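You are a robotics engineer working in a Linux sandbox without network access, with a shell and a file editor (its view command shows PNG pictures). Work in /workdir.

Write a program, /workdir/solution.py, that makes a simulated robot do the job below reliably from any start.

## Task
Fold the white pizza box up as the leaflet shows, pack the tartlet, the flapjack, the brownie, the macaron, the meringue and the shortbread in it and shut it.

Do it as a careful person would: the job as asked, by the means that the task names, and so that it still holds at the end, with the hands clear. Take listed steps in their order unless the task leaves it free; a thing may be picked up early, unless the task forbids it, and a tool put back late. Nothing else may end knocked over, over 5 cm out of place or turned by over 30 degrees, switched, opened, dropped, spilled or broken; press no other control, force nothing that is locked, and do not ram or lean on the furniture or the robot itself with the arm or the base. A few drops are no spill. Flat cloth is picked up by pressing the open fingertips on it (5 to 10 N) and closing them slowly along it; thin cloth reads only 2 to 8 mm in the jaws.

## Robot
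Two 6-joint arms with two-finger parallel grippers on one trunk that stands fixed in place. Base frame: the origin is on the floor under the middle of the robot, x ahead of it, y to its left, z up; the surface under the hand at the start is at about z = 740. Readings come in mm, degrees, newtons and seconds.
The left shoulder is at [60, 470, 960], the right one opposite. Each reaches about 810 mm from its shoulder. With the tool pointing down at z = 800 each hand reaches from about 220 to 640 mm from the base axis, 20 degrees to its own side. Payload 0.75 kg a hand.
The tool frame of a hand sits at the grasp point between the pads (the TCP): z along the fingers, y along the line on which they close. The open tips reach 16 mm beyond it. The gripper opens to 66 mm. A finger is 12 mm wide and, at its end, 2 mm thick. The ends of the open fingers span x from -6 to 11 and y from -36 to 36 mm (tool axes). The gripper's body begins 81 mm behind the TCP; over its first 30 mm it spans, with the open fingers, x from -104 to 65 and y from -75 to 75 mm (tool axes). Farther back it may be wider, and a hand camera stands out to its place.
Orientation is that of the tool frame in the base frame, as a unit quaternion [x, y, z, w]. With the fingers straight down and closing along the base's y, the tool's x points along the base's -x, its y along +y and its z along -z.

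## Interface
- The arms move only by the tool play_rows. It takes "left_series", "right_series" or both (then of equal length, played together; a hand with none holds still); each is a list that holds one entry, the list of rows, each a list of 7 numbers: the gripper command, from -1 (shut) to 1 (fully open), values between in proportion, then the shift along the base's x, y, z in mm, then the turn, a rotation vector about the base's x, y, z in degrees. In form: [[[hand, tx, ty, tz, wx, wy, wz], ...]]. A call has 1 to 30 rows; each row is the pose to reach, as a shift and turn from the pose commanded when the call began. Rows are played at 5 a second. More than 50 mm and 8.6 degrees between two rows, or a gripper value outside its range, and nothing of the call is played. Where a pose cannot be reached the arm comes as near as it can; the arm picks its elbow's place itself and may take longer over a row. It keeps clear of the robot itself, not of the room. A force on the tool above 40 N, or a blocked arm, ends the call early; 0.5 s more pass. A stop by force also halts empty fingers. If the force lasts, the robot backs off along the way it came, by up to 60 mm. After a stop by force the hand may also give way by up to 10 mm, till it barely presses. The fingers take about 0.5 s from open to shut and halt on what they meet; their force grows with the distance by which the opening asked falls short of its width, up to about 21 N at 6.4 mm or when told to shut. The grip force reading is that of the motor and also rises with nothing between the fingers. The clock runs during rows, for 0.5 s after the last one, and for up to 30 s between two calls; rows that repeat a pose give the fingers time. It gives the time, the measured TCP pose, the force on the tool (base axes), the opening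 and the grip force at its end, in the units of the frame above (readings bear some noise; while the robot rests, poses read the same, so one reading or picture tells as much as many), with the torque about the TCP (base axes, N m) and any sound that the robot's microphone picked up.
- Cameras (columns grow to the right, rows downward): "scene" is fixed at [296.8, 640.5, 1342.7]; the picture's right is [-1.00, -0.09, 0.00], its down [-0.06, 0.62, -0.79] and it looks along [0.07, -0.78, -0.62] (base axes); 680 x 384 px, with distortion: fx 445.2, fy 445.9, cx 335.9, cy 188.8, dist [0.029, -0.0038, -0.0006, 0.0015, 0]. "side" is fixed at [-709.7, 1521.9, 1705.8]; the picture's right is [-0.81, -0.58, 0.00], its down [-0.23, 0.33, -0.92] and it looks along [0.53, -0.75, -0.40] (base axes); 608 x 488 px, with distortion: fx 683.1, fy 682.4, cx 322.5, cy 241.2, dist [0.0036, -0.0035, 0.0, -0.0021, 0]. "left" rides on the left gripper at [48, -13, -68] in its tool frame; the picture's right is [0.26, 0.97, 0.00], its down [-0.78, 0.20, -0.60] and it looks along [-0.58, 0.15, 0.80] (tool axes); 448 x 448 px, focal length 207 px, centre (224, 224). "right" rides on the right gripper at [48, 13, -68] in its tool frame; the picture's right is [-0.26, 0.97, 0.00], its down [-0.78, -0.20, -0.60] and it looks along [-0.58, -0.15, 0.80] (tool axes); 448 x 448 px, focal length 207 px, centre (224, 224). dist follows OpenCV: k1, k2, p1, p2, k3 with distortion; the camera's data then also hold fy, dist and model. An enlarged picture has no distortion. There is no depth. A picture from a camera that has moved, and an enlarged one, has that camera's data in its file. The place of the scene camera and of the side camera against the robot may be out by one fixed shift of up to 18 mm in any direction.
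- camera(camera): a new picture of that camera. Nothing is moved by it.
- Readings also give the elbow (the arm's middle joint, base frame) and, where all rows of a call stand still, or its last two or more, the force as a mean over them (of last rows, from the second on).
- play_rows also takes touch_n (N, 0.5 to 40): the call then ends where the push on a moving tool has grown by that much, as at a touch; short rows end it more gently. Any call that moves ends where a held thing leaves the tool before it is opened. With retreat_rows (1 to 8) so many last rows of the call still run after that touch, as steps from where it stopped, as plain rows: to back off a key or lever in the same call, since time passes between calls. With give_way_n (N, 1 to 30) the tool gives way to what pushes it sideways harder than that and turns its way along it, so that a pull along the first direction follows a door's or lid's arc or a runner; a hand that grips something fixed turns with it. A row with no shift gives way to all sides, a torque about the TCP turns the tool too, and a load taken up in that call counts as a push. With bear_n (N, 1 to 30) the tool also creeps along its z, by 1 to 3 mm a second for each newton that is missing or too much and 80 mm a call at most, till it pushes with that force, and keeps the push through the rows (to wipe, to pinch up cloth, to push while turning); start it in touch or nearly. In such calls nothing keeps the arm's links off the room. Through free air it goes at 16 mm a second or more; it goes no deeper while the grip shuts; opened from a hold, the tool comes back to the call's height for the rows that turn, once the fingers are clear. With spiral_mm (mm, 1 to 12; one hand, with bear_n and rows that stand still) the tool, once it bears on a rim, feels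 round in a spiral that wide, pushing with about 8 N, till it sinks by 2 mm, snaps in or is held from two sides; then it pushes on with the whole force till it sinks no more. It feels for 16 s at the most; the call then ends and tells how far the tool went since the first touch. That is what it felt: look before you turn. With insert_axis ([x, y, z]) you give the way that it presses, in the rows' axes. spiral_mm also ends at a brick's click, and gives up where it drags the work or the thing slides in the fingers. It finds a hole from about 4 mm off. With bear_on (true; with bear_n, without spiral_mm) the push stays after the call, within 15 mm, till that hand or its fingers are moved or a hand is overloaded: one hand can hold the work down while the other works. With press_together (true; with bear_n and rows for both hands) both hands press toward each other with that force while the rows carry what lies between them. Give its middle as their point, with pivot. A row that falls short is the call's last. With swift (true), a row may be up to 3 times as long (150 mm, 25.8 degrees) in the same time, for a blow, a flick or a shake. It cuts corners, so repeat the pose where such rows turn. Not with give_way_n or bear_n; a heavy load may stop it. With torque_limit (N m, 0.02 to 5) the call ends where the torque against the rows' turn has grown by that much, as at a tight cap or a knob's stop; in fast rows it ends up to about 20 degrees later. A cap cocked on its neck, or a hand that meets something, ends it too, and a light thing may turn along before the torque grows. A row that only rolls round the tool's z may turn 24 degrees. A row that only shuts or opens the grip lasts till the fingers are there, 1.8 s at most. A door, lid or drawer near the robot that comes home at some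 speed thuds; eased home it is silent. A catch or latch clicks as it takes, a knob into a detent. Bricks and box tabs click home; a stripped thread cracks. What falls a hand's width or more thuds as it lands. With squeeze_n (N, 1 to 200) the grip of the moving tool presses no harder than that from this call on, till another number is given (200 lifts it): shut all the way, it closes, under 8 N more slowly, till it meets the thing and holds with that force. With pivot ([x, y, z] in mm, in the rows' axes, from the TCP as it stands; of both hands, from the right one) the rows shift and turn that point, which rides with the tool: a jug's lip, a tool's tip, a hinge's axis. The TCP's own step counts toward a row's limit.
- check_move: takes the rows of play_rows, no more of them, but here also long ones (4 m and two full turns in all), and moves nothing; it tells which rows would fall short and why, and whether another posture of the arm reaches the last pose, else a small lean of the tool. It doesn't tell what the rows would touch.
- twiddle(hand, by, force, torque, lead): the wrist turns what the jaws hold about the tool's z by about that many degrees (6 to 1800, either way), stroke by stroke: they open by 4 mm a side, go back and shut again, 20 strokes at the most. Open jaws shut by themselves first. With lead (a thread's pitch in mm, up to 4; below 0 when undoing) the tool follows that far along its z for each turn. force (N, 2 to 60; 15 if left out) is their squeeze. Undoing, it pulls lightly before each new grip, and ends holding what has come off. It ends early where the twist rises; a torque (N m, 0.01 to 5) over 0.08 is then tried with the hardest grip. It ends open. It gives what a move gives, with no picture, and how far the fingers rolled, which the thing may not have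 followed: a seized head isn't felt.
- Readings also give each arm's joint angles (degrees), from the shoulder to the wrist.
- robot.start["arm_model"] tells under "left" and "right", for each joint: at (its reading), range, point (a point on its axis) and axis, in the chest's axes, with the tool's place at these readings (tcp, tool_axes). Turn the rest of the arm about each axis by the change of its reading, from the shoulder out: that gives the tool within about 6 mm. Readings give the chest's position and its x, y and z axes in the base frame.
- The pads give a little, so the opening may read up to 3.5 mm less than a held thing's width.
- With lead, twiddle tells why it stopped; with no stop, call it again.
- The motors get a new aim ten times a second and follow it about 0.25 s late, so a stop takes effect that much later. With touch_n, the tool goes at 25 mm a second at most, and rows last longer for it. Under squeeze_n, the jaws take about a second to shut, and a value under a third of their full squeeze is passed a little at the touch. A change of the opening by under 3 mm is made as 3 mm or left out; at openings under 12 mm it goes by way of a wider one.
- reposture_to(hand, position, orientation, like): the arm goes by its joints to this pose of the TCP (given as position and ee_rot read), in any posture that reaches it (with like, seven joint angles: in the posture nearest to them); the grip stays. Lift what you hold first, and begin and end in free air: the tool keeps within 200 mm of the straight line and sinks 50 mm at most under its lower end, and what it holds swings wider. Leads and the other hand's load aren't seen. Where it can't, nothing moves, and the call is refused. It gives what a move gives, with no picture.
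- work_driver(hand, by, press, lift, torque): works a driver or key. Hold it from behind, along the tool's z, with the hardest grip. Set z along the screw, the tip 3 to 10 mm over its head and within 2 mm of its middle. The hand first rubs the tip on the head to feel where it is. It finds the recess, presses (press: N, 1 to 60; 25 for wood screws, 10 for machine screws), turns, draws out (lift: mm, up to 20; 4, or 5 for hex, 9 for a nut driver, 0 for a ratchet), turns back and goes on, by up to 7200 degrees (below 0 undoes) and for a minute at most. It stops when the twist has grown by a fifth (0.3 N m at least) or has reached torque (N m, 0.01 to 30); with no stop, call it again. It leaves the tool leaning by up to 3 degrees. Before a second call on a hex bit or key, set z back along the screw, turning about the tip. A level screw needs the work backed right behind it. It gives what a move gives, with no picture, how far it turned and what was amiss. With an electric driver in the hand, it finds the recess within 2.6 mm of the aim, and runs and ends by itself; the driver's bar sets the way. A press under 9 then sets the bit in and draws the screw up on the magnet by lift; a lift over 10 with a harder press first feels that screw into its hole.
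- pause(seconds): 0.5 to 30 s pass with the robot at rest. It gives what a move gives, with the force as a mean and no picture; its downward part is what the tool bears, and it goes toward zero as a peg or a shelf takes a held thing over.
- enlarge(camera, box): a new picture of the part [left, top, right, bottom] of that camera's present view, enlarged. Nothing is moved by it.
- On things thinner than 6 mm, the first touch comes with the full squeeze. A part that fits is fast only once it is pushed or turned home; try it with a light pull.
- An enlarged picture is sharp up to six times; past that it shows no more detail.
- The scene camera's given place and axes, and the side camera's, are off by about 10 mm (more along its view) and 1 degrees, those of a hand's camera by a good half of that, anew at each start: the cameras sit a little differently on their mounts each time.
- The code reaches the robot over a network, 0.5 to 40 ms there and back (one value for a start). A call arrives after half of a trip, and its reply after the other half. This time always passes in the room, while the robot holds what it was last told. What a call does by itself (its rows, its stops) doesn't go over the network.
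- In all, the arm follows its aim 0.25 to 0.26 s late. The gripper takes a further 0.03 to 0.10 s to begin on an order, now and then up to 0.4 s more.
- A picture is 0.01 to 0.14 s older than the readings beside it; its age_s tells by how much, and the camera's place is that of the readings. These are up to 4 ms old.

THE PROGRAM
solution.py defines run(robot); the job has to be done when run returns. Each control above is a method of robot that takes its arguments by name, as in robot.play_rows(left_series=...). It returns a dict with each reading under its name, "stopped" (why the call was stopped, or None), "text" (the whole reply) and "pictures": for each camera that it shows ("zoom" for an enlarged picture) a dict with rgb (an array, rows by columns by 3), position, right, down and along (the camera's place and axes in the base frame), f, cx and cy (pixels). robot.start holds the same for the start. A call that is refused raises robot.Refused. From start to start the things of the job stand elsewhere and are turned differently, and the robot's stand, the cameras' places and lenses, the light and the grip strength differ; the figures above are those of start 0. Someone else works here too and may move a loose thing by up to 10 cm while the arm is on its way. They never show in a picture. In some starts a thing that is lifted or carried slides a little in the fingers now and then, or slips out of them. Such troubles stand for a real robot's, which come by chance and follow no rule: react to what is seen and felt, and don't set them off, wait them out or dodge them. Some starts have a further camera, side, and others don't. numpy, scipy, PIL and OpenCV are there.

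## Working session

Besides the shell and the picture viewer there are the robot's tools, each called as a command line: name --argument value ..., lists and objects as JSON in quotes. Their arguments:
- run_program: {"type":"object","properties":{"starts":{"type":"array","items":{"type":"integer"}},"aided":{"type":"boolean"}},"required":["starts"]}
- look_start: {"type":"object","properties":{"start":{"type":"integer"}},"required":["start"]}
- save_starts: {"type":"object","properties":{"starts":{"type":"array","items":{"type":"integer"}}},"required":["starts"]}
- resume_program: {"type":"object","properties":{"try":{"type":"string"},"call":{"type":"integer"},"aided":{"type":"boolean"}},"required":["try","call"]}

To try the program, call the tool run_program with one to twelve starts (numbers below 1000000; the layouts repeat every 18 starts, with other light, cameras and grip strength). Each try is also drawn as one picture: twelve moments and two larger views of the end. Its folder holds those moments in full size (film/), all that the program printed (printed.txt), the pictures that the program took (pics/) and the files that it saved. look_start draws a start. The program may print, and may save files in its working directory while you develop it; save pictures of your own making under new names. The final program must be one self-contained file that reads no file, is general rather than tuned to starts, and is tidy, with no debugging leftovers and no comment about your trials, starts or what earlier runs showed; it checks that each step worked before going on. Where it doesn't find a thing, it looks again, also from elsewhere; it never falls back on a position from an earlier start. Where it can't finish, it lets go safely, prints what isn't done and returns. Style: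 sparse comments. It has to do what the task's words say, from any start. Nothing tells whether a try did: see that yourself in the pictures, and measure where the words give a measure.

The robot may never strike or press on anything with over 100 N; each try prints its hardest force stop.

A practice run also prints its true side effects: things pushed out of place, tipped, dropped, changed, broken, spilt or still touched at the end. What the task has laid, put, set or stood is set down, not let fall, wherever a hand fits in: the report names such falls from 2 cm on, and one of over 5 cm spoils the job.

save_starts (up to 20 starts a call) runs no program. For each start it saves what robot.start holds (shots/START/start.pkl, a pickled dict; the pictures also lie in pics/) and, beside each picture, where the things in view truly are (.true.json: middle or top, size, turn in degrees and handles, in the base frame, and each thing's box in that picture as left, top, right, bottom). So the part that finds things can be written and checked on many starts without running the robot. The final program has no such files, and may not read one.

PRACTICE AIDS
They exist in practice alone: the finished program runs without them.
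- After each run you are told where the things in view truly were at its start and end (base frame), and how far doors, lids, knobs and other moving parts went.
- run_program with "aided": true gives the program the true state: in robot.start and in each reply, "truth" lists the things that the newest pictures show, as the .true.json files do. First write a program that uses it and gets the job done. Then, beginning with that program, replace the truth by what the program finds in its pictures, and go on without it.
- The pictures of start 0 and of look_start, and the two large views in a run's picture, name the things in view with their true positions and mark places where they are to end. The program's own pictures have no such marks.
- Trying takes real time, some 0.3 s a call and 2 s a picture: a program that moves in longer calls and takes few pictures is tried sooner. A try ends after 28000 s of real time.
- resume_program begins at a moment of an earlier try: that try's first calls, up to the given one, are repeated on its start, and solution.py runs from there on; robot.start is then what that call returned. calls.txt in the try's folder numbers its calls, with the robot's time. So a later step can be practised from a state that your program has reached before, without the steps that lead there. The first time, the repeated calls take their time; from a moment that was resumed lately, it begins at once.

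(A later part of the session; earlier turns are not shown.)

```bash
cd /workdir; cat p/g_bench.py p/y_run.py
```

```text
# ---------------------------------------------------------------- the bench: both arms and the box

PARKED = {'left': frame(down(), (300, 330, 1030)), 'right': frame(down(), (310, -480, 1050))}
SEARCH = [frame(rot(-Y * lean) @ down(yaw), (x, y, 1050)) for x, y, yaw, lean in
          [(330, -220, 0, 0), (330, -350, 60, 0), (350, -150, -30, 15), (330, -300, 0, 20)]]
TRAY_VIEWS = [(440, 180, 0), (460, 130, -60), (380, 220, 40), (540, 200, -30), (360, 100, -90), (480, 300, 0)]
ENOUGH, PLENTY = 6, 26    # mm of margin to go on working, and to aim for in placing the box


class Hand:
    """An arm that is moved in the box's frame."""

    def __init__(self, bench, name):
        self.bench, self.arm = bench, Arm(bench.link, name)

    @property
    def pose(self):
        return inv(self.bench.box) @ self.arm.pose

    @property
    def goal(self):
        return inv(self.bench.box) @ self.arm.goal

    def tip(self, finger):
        return apply(self.pose, Y * finger * self.arm.width / 2)

    def roll(self, T):
        return abs(self.arm.roll(self.bench.box @ T))

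    def play(self, poses, openings=None, push=(0, 0, 0), **options):
        box = self.bench.box
        return self.arm.play([box @ T for T in poses], openings, np.asarray(push) @ box[:3, :3].T, **options)

    def go(self, T, opening=None, push=(0, 0, 0), **options):
        box = self.bench.box
        return self.arm.go(box @ T, opening, push=box[:3, :3] @ push, **options)

    def clear(self, height=70):
        """Straight up, till all of the hand is that high over the table."""
        short = TABLE + height - apply(self.arm.goal, HAND)[:, 2].min()
        if short > 5:
            self.arm.rise(short, step=25)

    def headroom(self, T):
        """How high the hand has to be on its way to the pose to pass over the box."""
        points = edge_points(stacked(self.bench.angles, (0, 0, 0)), slice(None))
        way = np.linspace(apply(self.goal, -50 * Z), apply(T, -50 * Z), 12)
        near = np.linalg.norm((points - way[:, None])[..., :2], axis=-1).min(0) < 130
        return max(70, points[near, 2].max(initial=0) - TABLE + 18)

    def fly(self, T, opening=None):
        """To the pose, or to above it if it is low."""
        height = self.headroom(T)
        self.clear(height)
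        self.arm.fly(self.bench.box @ shift(z=max(0, height - apply(T, HAND)[:, 2].min())) @ T, opening)

    def visit(self, T, opening=None):
        self.fly(T, opening)
        if gap(self.goal, T)[0] > 5:
            self.go(T)

    def view(self, target, distance, roll=0, aim=18):
        """Goes to where the camera sees a point of the base frame."""
        self.fly(inv(self.bench.box) @ self.bench.room.vantage(self.arm, np.asarray(target), distance, roll=roll, aim=aim), 66)

    def press(self, T, force, opening=0):
        self.fly(T, opening)
        self.land(shift(z=9) @ T, tries=1)
        self.go(T, push=-.6 * force * Z, hold=1)
        self.go(T, push=-np.clip(1.6 * force - self.arm.force[2], .6 * force, 1.2 * force) * Z, hold=1)

    def land(self, T, opening=None, tries=2):
        self.go(T, opening, step=18)
        self.arm.settle(tries)

    def park(self):
        if gap(self.arm.goal, PARKED[self.arm.name])[0] > 20:
            self.fly(inv(self.bench.box) @ PARKED[self.arm.name])

    def back_off(self, opening=None):
        """After a stop: lets go, and leaves along the fingers and upward."""
        for _ in range(3):
            try:
                arm, opening = self.arm, self.arm.opening if opening is None else opening
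                arm.grip(min(opening, arm.width + 10), 3)
                way = steps(arm.goal, shift(z=25) @ arm.goal @ shift(z=-25), (12, 7))
                arm.play(way, np.linspace(arm.opening, opening, len(way)))
                self.clear()
                return self.arm.resync()
            except (Blocked, self.bench.link.robot.Refused):
                pass


class Bench:
    def __init__(self, robot):
        self.link = Link(robot)
        self.right, self.left = Hand(self, 'right'), Hand(self, 'left')
        self.angles, self.doubts = dict.fromkeys(NAMES[1:], 0), {}
        self.pastries, self.packed = {}, {}    # x, y and yaw: in the base frame, and in the box's
        self.pose, self.pose_doubt, self.room = np.array([400, -200, 180]), (6, 2), None
        self.seen_at = None

    @property
    def box(self):
        return on_table(self.pose)

    def other(self, hand):
        return self.left if hand is self.right else self.right

    def pause(self, seconds):
        self.link('pause', seconds=seconds)

    def find_box(self):
        arm = self.right.arm
        for T in [None] + SEARCH:
            if T is None:
                view = View(arm, self.link.robot.start['pictures']['right'])
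            else:
                arm.fly(T)
                view = arm.look()
            sighting = rough_sighting(view, None, 15)
            if sighting and (T is not None or self.room is None):
                self.pose = fit_errors([arm], [sighting], sighting.pose)[0]
                self.room = Room(self.pose)
                return
        raise Failed('the flat box was not found')

    def calibrate(self):
        """Measures each arm's errors from many views of the flat blank; begins anew if the blank was moved."""
        arms = [self.right.arm, self.left.arm]
        for _ in range(4):
            for arm in arms:
                arm.calibrate(np.zeros(18))
            self.left.park()
            self.find_box()
            sightings = []
            for hand, other, vantages in ((self.right, self.left, VANTAGES['right'][:-1]),
                                          (self.left, self.right, VANTAGES['left']),
                                          (self.right, self.left, VANTAGES['right'][-1:])):
                other.park()
                for k, (point, distance, lean, roll) in enumerate(vantages):
                    try:
                        hand.arm.fly(self.room.vantage(hand.arm, apply(self.box, (*point, 0)), distance, lean, roll),
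                                     36 if k % 2 else 66)
                    except Blocked:
                        hand.back_off()
                    sighting = rough_sighting(hand.arm.look(), self.pose, 15 if k < 3 else 6)
                    if sighting:
                        sightings.append(sighting)
                        self.pose, misfit = fit_errors(arms, sightings, self.pose)
                        if misfit.max() > 25:
                            break
                if not sightings or misfit.max() > 25:
                    break
            else:
                if min(sum(s.view.arm is arm for s in sightings) for arm in arms) > 4 and np.median(misfit) < 6:
                    return self.room.survey([s.view for s in sightings], self.pose)
        raise Failed('the arms could not be calibrated')

    def find_pastries(self, names):
        self.right.park()
        found = {}
        for x, y, roll in TRAY_VIEWS:
            self.left.view((x, y, TABLE), 360, roll, 12)
            view = self.left.arm.look()
            for name in names:
                place = None if name in found else find_pastry(view, name, (460, 180), 260)
                if place is not None:
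                    found[name] = place
            if len(found) == len(names):
                break
        for name, place in found.items():
            self.note(name, place)
        if len(found) < len(names):
            raise Failed('not found: ' + ', '.join(set(names) - set(found)))

    def note(self, name, place, packed=True):
        own = np.r_[apply(inv(self.box), (*place[:2], 0))[:2], place[2] - self.pose[2]]
        self.pastries[name] = np.array(place)
        self.packed.pop(name, None)
        if packed and abs(own[:2]).max() < 80:
            self.packed[name] = own

    def places(self):
        packed = {name: np.r_[apply(self.box, (*own[:2], 0))[:2], own[2] + self.pose[2]] for name, own in self.packed.items()}
        return {**self.pastries, **packed}

    def check_packed(self):
        """Looks into the box, and for what isn't seen there, round it."""
        missing = list(self.packed)
        for target, within in ((self.pose, 20), ((*self.room.tray[:2, 3], 0), 220)):
            self.left.view((*target[:2], TABLE), 300, aim=12)
            view = self.left.arm.look()
            for name in list(missing):
                place = find_pastry(view, name, self.places()[name] if target is self.pose else target, within)
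                if place is not None:
                    self.note(name, place)
                    missing.remove(name)
            if not missing:
                return

    def let_go(self):
        for hand in (self.left, self.right):
            hand.back_off(max(hand.arm.width + 8, 20))
        for hand in (self.left, self.right):
            try:
                hand.park()
            except Blocked:
                hand.back_off()

    def expect(self, name, angle, doubt):
        self.angles[name], self.doubts[name], self.seen_at = angle, doubt, None

    def settle(self, angles):
        """For creases that the box's own shape now fixes."""
        self.angles.update(angles)
        self.doubts = {name: doubt for name, doubt in self.doubts.items() if name not in angles}

    def glance(self, hand, otherwise=None, enough=.66):
        """Measures the box's pose and creases from where the hand is; tells whether it could.
        otherwise: the angles that are likely if the last move went wrong."""
        view, best = hand.arm.look(), None
        wide = {name: max(doubt, 8) for name, doubt in self.doubts.items()}
        for doubts, pose_doubt in ((self.doubts, self.pose_doubt), (wide, self.pose_doubt), (self.doubts, (42, 7))):
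            for change in [{}] + [otherwise] * bool(otherwise):
                sighting = Sighting(view, self.pose, {**self.angles, **change}, doubts, pose_doubt)
                if best is None or sighting.score() > best.score() + 4:
                    best = sighting
            if best.agreement() > .84:
                break
        if best.agreement() > enough:
            self.pose, self.angles, self.pose_doubt, self.seen_at = best.pose, best.angles, (6, 2), hand.arm.goal
            self.doubts = {name: np.clip(best.doubt[name], 1, doubt) for name, doubt in self.doubts.items()}
        return best.agreement() > enough

    def sight(self, hand, otherwise=None):
        """Like glance, but looks from elsewhere if the box isn't seen."""
        if self.glance(hand, otherwise):
            return
        self.other(hand).park()
        for roll, enough in ((0, .66), (70, .62), (-70, .58), (20, .52)):
            hand.view(self.box[:3, 3], 330, roll)
            if self.glance(hand, otherwise, enough):
                return
        raise Failed('the box was lost from sight')

    def ready(self, hand, lookout, needs, wishes=()):
        """Places the box so that the hands can take the poses needed, and sees it from the lookout."""
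        seen, useless = self.seen_at is hand.arm.goal and gap(hand.pose, lookout)[0] < 35, []
        for _ in range(5):
            before, grip = self.pose, self.place(needs, wishes, useless)
            if grip is None and seen:
                return
            self.other(hand).park()
            hand.visit(lookout, 65)
            self.sight(hand)
            seen = True
            if grip is not None and np.linalg.norm(self.pose - before) < 6:
                useless.append(grip)

    def margin(self, needs, boxes):
        return np.min([self.room.work_margin(hand.arm, boxes @ T) for hand, T in needs], 0)

    def grips(self):
        """Poses in which the right hand can move the box: pinching a side wall, or, without turning, pressing on the base."""
        walls = [tip_pose((x, y, 30), down(-90)) for name, x in (('near wall', 103), ('far wall', -103))
                 if self.angles[name] > 72 for y in (0, -55, 55) if y <= 0 or self.angles['back'] < 20]
        presses = [] if self.packed else [tip_pose((x, -10, CARD), down(-90)) for x in (0, -35, 35)]
        return [T for T in walls + presses if self.margin([(self.right, T)], self.box) > 0]

    def place(self, needs, wishes, useless):
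        """Moves the box if it is needed and helps; then gives the grip that it used."""
        now = min(self.margin(needs, self.box), self.room.box_margin(self.box, self.angles) + 5)
        grips = [T for T in self.grips() if all(gap(T, other)[0] > 1 for other in useless)]
        if now > ENOUGH or not grips:
            return None
        poses = np.stack(np.meshgrid(np.arange(240, 570, 10), np.arange(-420, 10, 10),
                                     np.r_[self.pose[2], np.arange(150, 206, 6)], indexing='ij'), -1).reshape(-1, 3)
        boxes = np.array([on_table(pose) for pose in poses])
        turn = abs(poses[:, 2] - self.pose[2])
        held = np.array([np.minimum(self.margin([(self.right, T)], boxes), 20) - (200 * (turn > 0) + 10) * (T[2, 3] < 10)
                         for T in grips])
        margin = np.min([self.margin(needs, boxes), self.room.box_margin(boxes, self.angles), held.max(0) + 20], 0)
        score = np.minimum(margin, PLENTY) - .02 * np.linalg.norm(poses[:, :2] - self.pose[:2], axis=1) - .08 * turn
        if wishes:
            score += .25 * np.clip(self.margin(wishes, boxes), -100, PLENTY)
        for k in np.argsort(-score)[:200]:
            grip = grips[held[:, k].argmax()]
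            route = self.route(grip, poses[k]) if margin[k] > now + 6 else None
            if route is not None:
                self.move_box(grip, route)
                return grip
        return None

    def route(self, grip, target):
        """The box's way to the target: straight, else with one corner."""
        for first in (.5, (1, 0, 0), (0, 1, 0), (0, 0, 1), (1, 1, 0), (1, 0, 1), (0, 1, 1)):
            corner = self.pose + (target - self.pose) * first
            boxes = np.array([on_table(pose) for pose in [*np.linspace(self.pose, corner, 4), *np.linspace(corner, target, 4)]])
            free, held = self.room.box_margin(boxes, self.angles), self.margin([(self.right, grip)], boxes)
            if free.min() > min(free[0], 4) - 3 and held.min() > -20:
                return corner, target
        return None

    def move_box(self, grip, route):
        hand, pressing = self.right, grip[2, 3] < 10
        self.left.park()
        hand.fly(shift(z=90) @ grip, 64 if pressing else 36)
        if self.seen_at is None or self.pose_doubt[0] > 6:
            self.sight(hand)
            hand.fly(shift(z=90) @ grip, 64 if pressing else 36)
        boxes = [self.box]
        for pose in route:
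            boxes += steps(boxes[-1], on_table(pose), (12, 2))
        ways = np.diff([box[:3, 3] for box in boxes], axis=0)
        path, pulls = [box @ grip for box in boxes[1:]], 6 * ways / (np.linalg.norm(ways, axis=1)[:, None] + 1e-3)
        try:
            if pressing:
                hand.go(shift(z=8) @ grip, step=18)
                hand.go(grip, push=-14 * Z, hold=1)
                hand.arm.play(path + path[-1:], push=np.r_[pulls, pulls[-1:]] - 14 * Z)
                hand.arm.rise(8, hold=1)
            else:
                hand.land(grip, tries=1)
                hand.arm.grip(0, 4)
                hand.arm.play(path + path[-1:])
                hand.arm.grip(30, 3)
        except Blocked:
            hand.back_off(36)
        self.pose, self.pose_doubt, self.seen_at = route[-1], (20, 4), None
        hand.clear()


# ---------------------------------------------------------------- the job

EARS = ['near front ear', 'far front ear', 'far back ear', 'near back ear']


def needs_of(parts):
    return [need for part in parts for need in part.needs]


def look_round(bench):
    bench.calibrate()
    bench.find_pastries(list(PASTRIES))
    bench.room.set_tray(bench.pastries.values())


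def fold_flaps(bench, names, wishes):
    """The one that is best in reach first."""
    flaps = [Flap(bench, name) for name in names]
    while flaps:
        flap = max(flaps, key=lambda flap: min(bench.margin(flap.needs, bench.box), PLENTY))
        flaps.remove(flap)
        flap.fold(needs_of(flaps) or wishes)


def raise_sides(bench):
    fold_flaps(bench, ['near wall', 'far wall'], needs_of(Ear(bench, name) for name in EARS))


def fold_ears(bench):
    for k, name in enumerate(EARS):
        Ear(bench, name).fold(needs_of(Ear(bench, later) for later in EARS[k:]))
    for name, side in (('near wall', 1), ('far wall', -1)):    # the ears have pushed these outward: a pinch rights them
        grips = [T for T in bench.grips() if side * T[0, 3] > 100]
        if grips:
            bench.move_box(grips[0], [bench.pose])
            bench.expect(name, 87, 3)


def fold_front(bench):
    Front(bench).fold()


def fold_lid(bench):
    fold_flaps(bench, ['near wing', 'far wing', 'flap'], Lid(bench).raise_needs)


def raise_lid(bench):
    Lid(bench).raise_up(pack_needs(bench, .5))


def pack(bench):
    for _ in range(3):
        bench.ready(bench.left, OVER_WALL, pack_needs(bench), pack_needs(bench, .3) + Lid(bench).shut_needs)
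        for name in PASTRIES:
            Packer(bench, name).pack()
        bench.check_packed()
        if len(bench.packed) == len(PASTRIES):
            return
    raise Failed('a pastry is not in the box')


def shut(bench):
    Lid(bench).shut()


STEPS = [('find the box and the pastries', look_round), ('raise the side walls', raise_sides),
         ('fold the ears in', fold_ears), ('fold and latch the front wall', fold_front),
         ('crease the wings and the flap', fold_lid), ('raise the back wall and the lid', raise_lid),
         ('pack the pastries', pack), ('shut the lid', shut)]


def attempt(bench, step):
    for _ in range(3):
        try:
            return step(bench)
        except (Blocked, bench.link.robot.Refused) as trouble:
            why = trouble
            bench.let_go()
    raise Failed(why)


def run(robot):
    bench = Bench(robot)
    for k, (_, step) in enumerate(STEPS):
        try:
            attempt(bench, step)
        except Failed as why:
            print(f'Stopped: {why}. Not done: ' + '; '.join(title for title, _ in STEPS[k:]))
            return bench.let_go()
    bench.left.park()
    bench.right.park()
    print('The box is folded, packed and shut.')
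```

```bash
cd /workdir; cat p/h_fold.py p/j_lid.py
```

```text
# ---------------------------------------------------------------- side walls, wings and the lid's flap

# places along the crease, which way round the hand is, its lean and its greatest tilt
GRIPS = {'near wall': ((0, -70, 50), 1, 0, 48), 'far wall': ((-20, 30, -65), -1, 0, 48), 'near wing': ((0, 35, -35), 1, 0, 48),
         'far wing': ((0, -35, 35), -1, -15, 48), 'flap': ((0, -40, 40), -1, 0, 38)}
# the angle to be reached and the least that will do, the first overbend and the greatest
BENDS = {'wall': (89, 84, 162, 168), 'wing': (96, 92, 168, 180), 'flap': (77.5, 74.5, 128, 150)}
SET = .585    # the part of a bend that the card keeps
ROLL = 38     # the tilt of the hand that a crease needs
BITES = (16, 20, 12)    # N of squeeze on a flat panel's edge, in turn as it slips out


def on_flap(angle, radius):
    """The point of a flap's outer face, across its crease and up."""
    return radius * ray(angle) + CARD / 2 * (ray(angle - 90) + (0, 1))


class Flap:
    """Folds a panel up with one hand: one fingertip holds the card down behind the crease, the other works the panel.
    A stance is that fingertip's x (outward from the crease), the hand's tilt and opening, and its push down and inward."""

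    def __init__(self, bench, name):
        self.bench, self.hand, self.name = bench, bench.right, name
        self.places, self.flip, self.lean, self.roll = GRIPS[name]
        _, point, way, outline = PANELS[name]
        self.crease = frame(rot(Z * way), (*point, 0))
        self.length = ((np.array(outline) - point) @ ray(way)).max()
        self.anchor, self.misses = -12 if self.length > 44 else -15, 0
        self.work_at(self.places[0])

    def work_at(self, along):
        """Gives the margin that this place along the crease leaves the hand."""
        self.frame, self.felt_at = self.crease @ shift(y=along), None
        self.level = self.skew = self.extra = 0
        self.lookout = self.pose(-85 - 13 * self.flip, 0, 65, 150)
        self.needs = [(self.hand, T) for T in (self.pose(self.anchor, -4, 65), self.pose(self.anchor, ROLL, 45),
                                               self.pose(-40, ROLL, 25), self.lookout)]
        return self.bench.margin(self.needs, self.bench.box)

    def pose(self, x, tilt, opening, z=CARD):
        lean = self.lean * np.clip((tilt - 13) / 15, 0, 1)
        z += self.level + 2.2 * max(0, sin(tilt)) + 5.1 * abs(sin(lean)) * cos(tilt)
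        R = rot(-Y * (tilt + self.skew)) @ rot(X * lean) @ down(-90 * self.flip)
        return self.frame @ tip_pose((x, 0, z), R, -self.flip * opening / 2)

    def on_outer_tip(self, x, opening):
        return self.pose(x, -np.degrees(CARD / opening) - 2, opening, CARD + .035 * opening)

    def tip(self, side):
        return apply(inv(self.frame), self.hand.tip(side * self.flip))

    def play(self, stances, shut=False, **options):
        path = []
        for stance in np.array(stances, float):
            n = int(max(1, *np.ceil(abs(stance - self.stance)[:3] / (8, 6, 8))))
            path += list(np.linspace(self.stance, stance, n + 1)[1:])
            self.stance = stance
        self.hand.play([self.pose(*s[:3]) for s in path], [0 if shut else s[2] for s in path],
                       [self.frame[:3, :3] @ (-s[4], 0, -s[3]) for s in path], finger=-self.flip, **options)

    def press(self, stances, force, inward=0, **options):
        self.play([(*s, force + self.extra, inward) for s in stances], **options)
        self.extra = np.clip(self.extra + .6 * (force - self.hand.arm.force[2]), -6, 14)

    def feel(self):
        """Finds the table's height and slope for this hand by touching it with each fingertip."""
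        opening = min(65.5, self.length - self.anchor + 6)
        flat = -np.degrees(CARD / opening)
        self.level, self.skew, self.extra = 0, 0, 3
        self.hand.land(self.pose(self.anchor, flat - 2, opening, 8), opening)
        self.hand.go(self.on_outer_tip(self.anchor, opening), push=-10 * Z, finger=self.flip)
        self.outer_z, self.stance = self.tip(1)[2], np.array([self.anchor, flat - 2, opening, 0, 0])
        self.play([(self.anchor, flat + 2, opening, 12, 0)])
        self.inner_z = self.tip(-1)[2]
        if self.inner_z > CARD + 5.5:
            self.bench.room.misread[self.hand.arm.name][0] -= 5
            raise Blocked('the robot keeps the hand off the table')
        self.level, self.felt_at = self.inner_z - CARD, self.bench.pose
        self.skew = np.degrees((self.outer_z - self.level) / opening)

    def bite(self):
        """Takes the panel by its cut edge and rolls the hand up; gives the likely angle and its doubt."""
        hand, flat, x = self.hand, self.bench.angles[self.name] < 6, self.anchor
        if self.felt_at is None or np.linalg.norm(self.felt_at - self.bench.pose) > 45:
            self.feel()
            hand.arm.rise(6, squeeze_n=200)
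        span = self.length - x
        wide, tilt = min(65.5, span + 6), -np.degrees(CARD / span)
        start = self.on_outer_tip(x + span + 5 - wide, wide)
        hand.go(shift(z=6) @ start, wide, step=18, hold=1)
        hand.arm.settle(1, 1.5)
        hand.play([start] * 2 + [self.on_outer_tip(x - d, span) for d in (1, 3, 4)], [wide] * 2 + [span] * 3,
                  np.array([(0, 0, -7)] * 2 + [(-3, 0, -7)] * 3) @ self.frame[:3, :3].T, finger=self.flip)
        x, force, inward = self.tip(-1)[0], 21 if flat else 17, 7 if flat else 5
        self.stance = np.array([x, tilt - 2, span, 8, 2])
        tilt += -.15 if flat else 1.5
        for _ in range(3):
            self.press([(x, tilt, span)], force - 3, 2)
            outer, inner = self.tip(1)[2] - self.outer_z, self.tip(-1)[2] - self.inner_z
            if not flat or inner < .3 and outer < .25 and abs(hand.arm.force[2] - force + 3) < 5:
                break
            tilt -= np.degrees((outer - inner) / span) + .1 * np.sign(outer - inner) * (max(outer, inner) > .25)
        self.press([(x, tilt, span)] * 4, force - 3, inward / 2, shut=True, squeeze_n=BITES[self.misses % len(BITES)] if flat else 12)
        rolls = ([-2, -1], [0, 1.5, 3], [5, 7, 9], [11, 13, 15], [17, 19, 21], [23, 25])
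        roll = self.roll
        while roll > ROLL and self.bench.margin([(hand, self.pose(x, roll, 20))], self.bench.box) < 0:
            roll -= 2
        for tilts in rolls if flat else np.linspace(2, roll, 12).reshape(4, 3):
            width, x, tilt = hand.arm.width, self.tip(-1)[0], self.stance[1]
            if width < (span - 10 if flat else .8):
                break
            self.stance[[0, 2]] = x, width
            self.press([(x - (.6 if flat else 1) * (k + 1) / len(tilts), a,
                         max(width - 14 * (cos(tilt + 4) - cos(a + 4)), min(width, 2.6))) for k, a in enumerate(tilts)],
                       *((force, inward) if width > 8 else (8, 0)), shut=True)
        else:
            self.bench.pause(2)
        tilt, width = self.stance[1], hand.arm.width
        self.let_go()
        if flat:
            return (14.5, 3) if width > span - 10 else (np.interp(tilt, (12, 25), (0, 7)), 3) if tilt > 0 else (15, 15)
        return (24.5 + 1.6 * (self.length - width), 5) if width > 20 else (71, 6) if width > .8 else (6, 10)

    def let_go(self):
        x, tilt, width = self.tip(-1)[0], self.stance[1], self.hand.arm.width
        rest, self.stance = self.anchor if width > 20 else -3, np.array([x, tilt, width, 10, 0])
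        self.play([(x, tilt, width + 4, 6, 0), (x, tilt, width + 6, 5, 0), (x, .8 * tilt, max(width + 6, 52), 5, 0),
                   ((x + rest) / 2, tilt / 3, 64, 6, 0), (rest, 0, 64, 6, 0), (rest, 0, 64, 6, -2)], squeeze_n=200)
        self.hand.arm.rise(8)

    def overbend(self, top):
        """Bends the standing panel on toward the top angle and holds it there; gives the angle that it aimed at."""
        hand, rest = self.hand, self.bench.angles[self.name]
        x, stances = max(self.length * cos(rest) - 53, -self.length - 12), []
        for angle in np.linspace(rest, top, 12):
            reaches = [on_flap(angle, radius) - (x, 4) for radius in np.arange(self.length - 8, 12, -1)]
            reach = next((d for d in reaches if heading(d) < ROLL and np.linalg.norm(d) > 14), None)
            if reach is not None:
                stances.append((x, heading(reach), min(65, np.linalg.norm(reach))))
                reached = angle
        hand.go(self.pose(x, 15, 65, self.length), 65)
        hand.land(self.pose(x, 15, 65, 8), tries=1)
        self.stance, self.extra = np.array([x, 15, 65, 0, 0]), 2
        self.press([(x, 15, 65)] * 2, 23)
        for k in range(0, len(stances), 4):
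            self.press(stances[k:k + 4], 23)
        self.bench.pause(4)
        x = self.tip(-1)[0]
        self.press([(x, *s[1:]) for s in stances[:1:-1]] + [(x, 20, 65)], 12)
        hand.go(self.pose(x, 20, 65, 10), hold=1)
        hand.go(self.pose(x, 15, 65, self.length + 25), step=18)
        return reached

    def fold(self, wishes=()):
        bench, name, overbends = self.bench, self.name, 0
        target, least, top, greatest = BENDS[name.split()[-1]]
        for _ in range(20):
            if bench.angles[name] > least - 3 * (overbends > 2) and bench.doubts[name] < 3:
                return bench.settle({} if 'wall' in name else {name: min(bench.angles[name], target)})
            bench.ready(self.hand, self.lookout, self.needs, wishes)
            if bench.margin(self.needs, bench.box) < 0:
                self.work_at(max(self.places, key=self.work_at))
                bench.ready(self.hand, self.lookout, self.needs, wishes)
            angle, reached = bench.angles[name], 0
            try:
                if angle < 60:
                    bench.expect(name, *self.bite())
                elif angle < least:
                    reached, overbends = self.overbend(top), overbends + 1
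                    bench.expect(name, max(angle, SET * reached - 4), 7)
                    for ear in NAMES:
                        if PANELS[ear][0] == name:
                            bench.expect(ear, min(bench.angles[ear], -5), 8)
            except Blocked:
                self.hand.back_off(66)
                bench.expect(name, max(angle, min(angle + 12, 45)), 20)
            bench.pose_doubt = (10, 3)
            self.hand.go(self.lookout, 65)
            bench.sight(self.hand)
            if bench.angles[name] < 4:
                self.misses += 1
                self.work_at(self.places[self.misses // 2 % len(self.places)])
            if reached == top:
                top = min(top + np.clip((target - bench.angles[name]) / SET, 0, 7), greatest)
        raise Failed(f'the {name} would not stay folded')


# ---------------------------------------------------------------- the ears

class Ear:
    """Folds an ear in: one fingertip holds the card down while the other sweeps round the ear's crease.
    Points are taken from that crease, x outward across the box and y outward along it."""

    def __init__(self, bench, name):
        self.bench, self.hand, self.name = bench, bench.right, name
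        self.signs = np.sign(PANELS[name][1])
        self.flip, self.top = 1, 159 if 'back' in name else 154
        if self.hand.roll(self.pose(np.array([-33, -27]), np.array([-22, 36]))) > 90:
            self.flip = -1

    def pose(self, anchor, tip, z=0, lean=0):
        span = np.linalg.norm(tip - anchor)
        tilt = min(7, np.degrees(5 / span)) if lean else np.interp(span, (9, 30), (3, 7))
        R = (rot(Z * heading((tip - anchor) * self.signs)) @ rot(-Y * tilt) @ rot(-X * lean * self.signs.prod())
             @ down(-90 * self.flip))
        return tip_pose((*(anchor + (101.5, 103.2)) * self.signs, CARD + z + 5 * sin(lean)), R, -self.flip * span / 2)

    def path(self):
        """The next stroke: the anchor, the other fingertip's points, the hand's lean and the angle that it leaves."""
        rest = self.bench.angles[self.name]
        if rest < 58:
            anchor, first, last, leaves = (np.array([-36, 5]), np.interp(rest, (-40, -8), (8, 25)), 84, 38) if rest < 20 else \
                (np.array([-33, -27]), np.interp(rest, (20, 40), (60, 72)), 130, 70)
            ways = ray(np.linspace(first, last, 13)).T
            spans = np.clip(np.hypot(ways @ anchor, 10) - ways @ anchor, 11, 65)
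            return anchor, anchor + spans[:, None] * ways, 0, leaves
        points = [12 * ray(rest + 90) + 9 * ray(rest)]
        anchor = np.array([-28, max(-56, points[0][1] - np.sqrt(65 ** 2 - (points[0][0] + 28) ** 2))])
        for angle in np.linspace(rest, self.top, 14):
            point = np.interp(angle, (rest, 120), (14, 28)) * ray(angle + 90)
            points.append(point + ray(angle) * (CARD / 2 + 8 * abs(sin(angle - heading(point - anchor)))))
        return anchor, np.array(points), 10, max(86, rest + 3)

    @property
    def needs(self):
        anchor, points, lean, _ = self.path()
        return [(self.hand, self.pose(anchor, point, z, lean)) for point, z in
                ((points[0], 0), (points[4], 0), (points[8], 0), (points[-1], 0), (points[0], 70))]

    def stroke(self):
        anchor, points, lean, leaves = self.path()
        hand, poses = self.hand, [self.pose(anchor, point, 0, lean) for point in points]
        spans = np.linalg.norm(points - anchor, axis=1)
        hand.fly(poses[0], spans[0])
        hand.land(shift(z=8) @ poses[0], tries=1)
        hand.play(poses[:1] * 2 + poses + poses[-1:], np.r_[spans[0], spans[0], spans, spans[-1]], -20 * Z, finger=-self.flip)
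        self.bench.pause(4)
        back = [*range(len(poses) - 2, 2, -1), 0 if lean else 2]
        hand.play([poses[k] for k in back], spans[back], -10 * Z, finger=-self.flip)
        hand.arm.rise(8)
        return leaves

    def fold(self, wishes):
        bench = self.bench
        lookout = self.pose(np.array([-33, -27]), np.array([-22, 36]), 120)
        least = 84.5 if 'back' in self.name else 81    # a back ear that sticks out jams the back wall
        for strokes in range(9):
            if bench.angles[self.name] > (least if strokes < 5 else 80) and bench.doubts[self.name] < 4:
                return bench.settle({self.name: min(bench.angles[self.name], 88)})
            self.top += 4 * (bench.angles[self.name] > 76 and self.top < 166)
            bench.ready(self.hand, lookout, self.needs, wishes)
            try:
                bench.expect(self.name, self.stroke(), 14)
            except Blocked:
                self.hand.back_off(60)
                bench.expect(self.name, 50, 25)
            self.hand.visit(lookout, 65)
            bench.sight(self.hand)
        raise Failed(f'the {self.name} would not stay folded')


# ---------------------------------------------------------------- the lid

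HOLD = tip_pose((10, -30, CARD + 2), rot(Y * 8) @ rot(X * 24) @ down(-105))
FROM_FRONT = rot(Y * 10) @ rot(X * 40) @ down(90)
ON_WALL, BEFORE_WALL = tip_pose((0, -103, 53), FROM_FRONT), tip_pose((0, -150, 95), FROM_FRONT)
BEFORE_LID = tip_pose((0, -175, 165), FROM_FRONT)
OVER_WALL = tip_pose((0, -170, 150), rot(X * 15) @ down(90))


def on_lid(panel, y, z, **angles):
    return apply(panel_frames(angles)[panel], (0, y, z))


def behind(back, lid, off=4, y=None):
    """The pose in which shut fingers push on the lid's outside: the nearer to its crease, the more that is bent."""
    point = on_lid('lid', y or np.interp(lid, (14, 35, 62), (335, 290, 215)), -off, back=back, lid=lid)
    return tip_pose(np.maximum(point, (0, -np.inf, 6)), rot(-X * np.interp(back + lid, (50, 110, 150), (46, 20, 10))) @ down(-90))


class Lid:
    """The right hand works the back wall and the lid, while the left holds the box or tucks the flap in."""

    def __init__(self, bench):
        self.bench, self.hand, self.helper = bench, bench.right, bench.left
        self.raise_needs = [(self.helper, HOLD)] + [(self.hand, T) for T in (
            self.by_flap(0), self.by_flap(56), behind(0, 0, y=400), behind(45, 10), behind(90, 30))]
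        self.shut_needs = [(self.helper, T) for T in (ON_WALL, BEFORE_WALL, BEFORE_LID)] + [(self.hand, T) for T in (
            behind(35, 10, 60), behind(88, 14), behind(90, 62), behind(90, 90))]

    def by_flap(self, back, y=377):
        flap = self.bench.angles['flap'] or 77
        return tip_pose(on_lid('flap', y, CARD / 2, back=back, flap=flap), rot(X * min(back + flap - 90, 50)) @ down(180))

    def push(self, *stations):
        """Moves the pushing fingers through pairs of angles of the back wall and the lid."""
        path = []
        for station in np.array(stations, float):
            n = int(max(1, *np.ceil(abs(station - self.station) / (4.5, 2.5))))
            path += list(np.linspace(self.station, station, n + 1)[1:])
            self.station = station
        self.hand.play([behind(*station) for station in path + path[-1:]])

    def lift_by_flap(self):
        hand = self.hand
        hand.visit(self.by_flap(0, 440), 30)
        hand.land(self.by_flap(0))
        hand.arm.grip(0, 6, 10)
        if hand.arm.width > 1:
            hand.play([self.by_flap(back) for back in np.linspace(3, 56, 18)])
            self.bench.pause(6)
            hand.play([self.by_flap(back) for back in np.linspace(54, 36, 5)])
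        hand.arm.grip(60, 3)
        hand.arm.go(hand.arm.goal @ shift(z=-60), step=15)

    def push_upright(self):
        back = max(0, self.bench.angles['back'] - 10)
        self.hand.visit(behind(0, 0, y=400), 0)
        self.hand.go(behind(back, 0), step=15)
        self.station = np.array([back, 0])
        self.push((back + 5, 8), (90, 12), (90, 30))
        self.bench.pause(8)
        self.push((90, 14), (30, 8))
        self.hand.go(behind(30, 8, 70))

    def raise_up(self, wishes):
        bench = self.bench
        for attempt in range(6):
            back = bench.angles['back']
            if back > 24:
                return
            if attempt in (1, 3):
                for name in ('far back ear', 'near back ear'):
                    bench.expect(name, 80, 3)
                    Ear(bench, name).fold(self.raise_needs)
            lookout = self.by_flap(0, 440) if back < 4.5 else tip_pose((0, 330, 200), down(-90))
            bench.ready(self.hand, shift(z=60) @ lookout, self.raise_needs, wishes)
            try:
                self.helper.press(HOLD, 22)
                if back < 4.5:
                    self.lift_by_flap()
                    bench.expect('back', 11, 5)
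                    bench.expect('lid', 1, 3)
                    self.hand.visit(tip_pose((0, 330, 200), down(-90)), 65)
                    bench.glance(self.hand)
                if bench.angles['back'] > 4.5 and bench.seen_at is not None:
                    self.push_upright()
                    bench.expect('back', 38, 8)
                    bench.expect('lid', 11, 6)
                self.helper.arm.rise(10)
            except Blocked:
                self.hand.back_off(60)
                self.helper.back_off()
                bench.expect('back', 20, 12)
                bench.expect('lid', 5, 6)
            self.hand.park()
            self.helper.visit(OVER_WALL, 65)
            bench.sight(self.helper, {'back': 6, 'lid': 12})
        raise Failed('the lid would not stay up')

    @property
    def angle(self):
        return self.bench.angles['back'] + self.bench.angles['lid'] - 90

    def lower(self):
        back, lid = self.bench.angles['back'] - 3, self.bench.angles['lid']
        self.helper.press(ON_WALL, 14)
        self.hand.visit(behind(back, lid, 60), 0)
        self.hand.go(behind(back, lid), step=12)
        self.station = np.array([back, lid])
        self.push((88, max(14, lid + 3)), (90, max(62, lid + 3)))
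        self.helper.go(shift(y=-6, z=12) @ ON_WALL, hold=1)
        self.helper.go(BEFORE_WALL)
        self.helper.go(BEFORE_LID, 65)
        self.bench.expect('lid', self.station[1] - 2.5, 5)

    def bring_to(self, angle):
        for _ in range(4):
            self.push(self.station + (0, np.clip(angle - self.bench.angles['lid'], -14, 14)))
            self.bench.expect('back', 90, 1)
            self.bench.expect('lid', angle, 5)
            self.bench.glance(self.helper, enough=.55)
            if abs(angle - self.angle) < 3:
                return
        raise Blocked('the lid does not follow')

    def on_flap(self, lid, flap):
        angles = {'back': self.bench.angles['back'], 'lid': lid + 90 - self.bench.angles['back'], 'flap': flap}
        radius = min(28, on_lid('lid', 357.4, 0, **angles)[2] - 63)
        return tip_pose(on_lid('flap', 357.4 + radius, 0, **angles) - (0, 3.9, 3.3), FROM_FRONT)

    def tuck(self):
        """Holds the flap upright and follows it down into the box."""
        lid, rest = self.angle, self.bench.angles['flap']
        self.helper.go(BEFORE_WALL, 0)
        self.helper.land(self.on_flap(lid, rest - 18), tries=1)
        self.helper.play([self.on_flap(lid, flap) for flap in np.linspace(rest - 14, 180 - lid, 9)], push=3 * Y)
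        angles = np.linspace(lid, 81.5, int((81.5 - lid) / 4) + 2)
        for angle in angles[1:]:
            self.push(self.station + (0, angles[1] - lid))
            self.helper.go(self.on_flap(angle, 181 - angle), push=3 * Y, step=6, hold=1)
        self.helper.go(shift(y=-15, z=3) @ self.helper.goal, step=8)
        self.helper.go(BEFORE_WALL)

    def press_home(self, seconds):
        for force in (4, 8, 12):
            self.hand.go(behind(90, 90, 2), push=-force * Z, step=4, hold=1)
        self.bench.pause(seconds)
        self.hand.go(behind(90, 78, 8), step=3)
        self.hand.go(behind(90, 90, 110))

    def shut(self):
        bench = self.bench
        home = {'back': 87.5, 'lid': 92, 'flap': 87}
        sprung = {'back': 50, 'lid': 42, 'flap': bench.angles['flap']}
        for attempt in range(5):
            bench.ready(self.helper, OVER_WALL, self.shut_needs)
            try:
                if self.angle > 78:
                    self.hand.visit(behind(90, self.angle, 12), 0)
                else:
                    self.lower()
                    self.bring_to(71)
                    self.tuck()
                self.press_home(12 if attempt == 0 else 30)
                likely, otherwise = home, sprung
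            except Blocked:
                self.helper.back_off()
                self.hand.back_off()
                likely, otherwise = sprung, home
            for (name, angle), doubt in zip(likely.items(), (1, 4, 2) if likely is home else (7, 7, 3)):
                bench.expect(name, angle, doubt)
            self.hand.park()
            self.helper.visit(OVER_WALL, 65)
            bench.sight(self.helper, otherwise)
            if self.angle > (89 if attempt == 0 else 88 if attempt < 3 else 85):
                return
        raise Failed('the lid would not stay shut')
```

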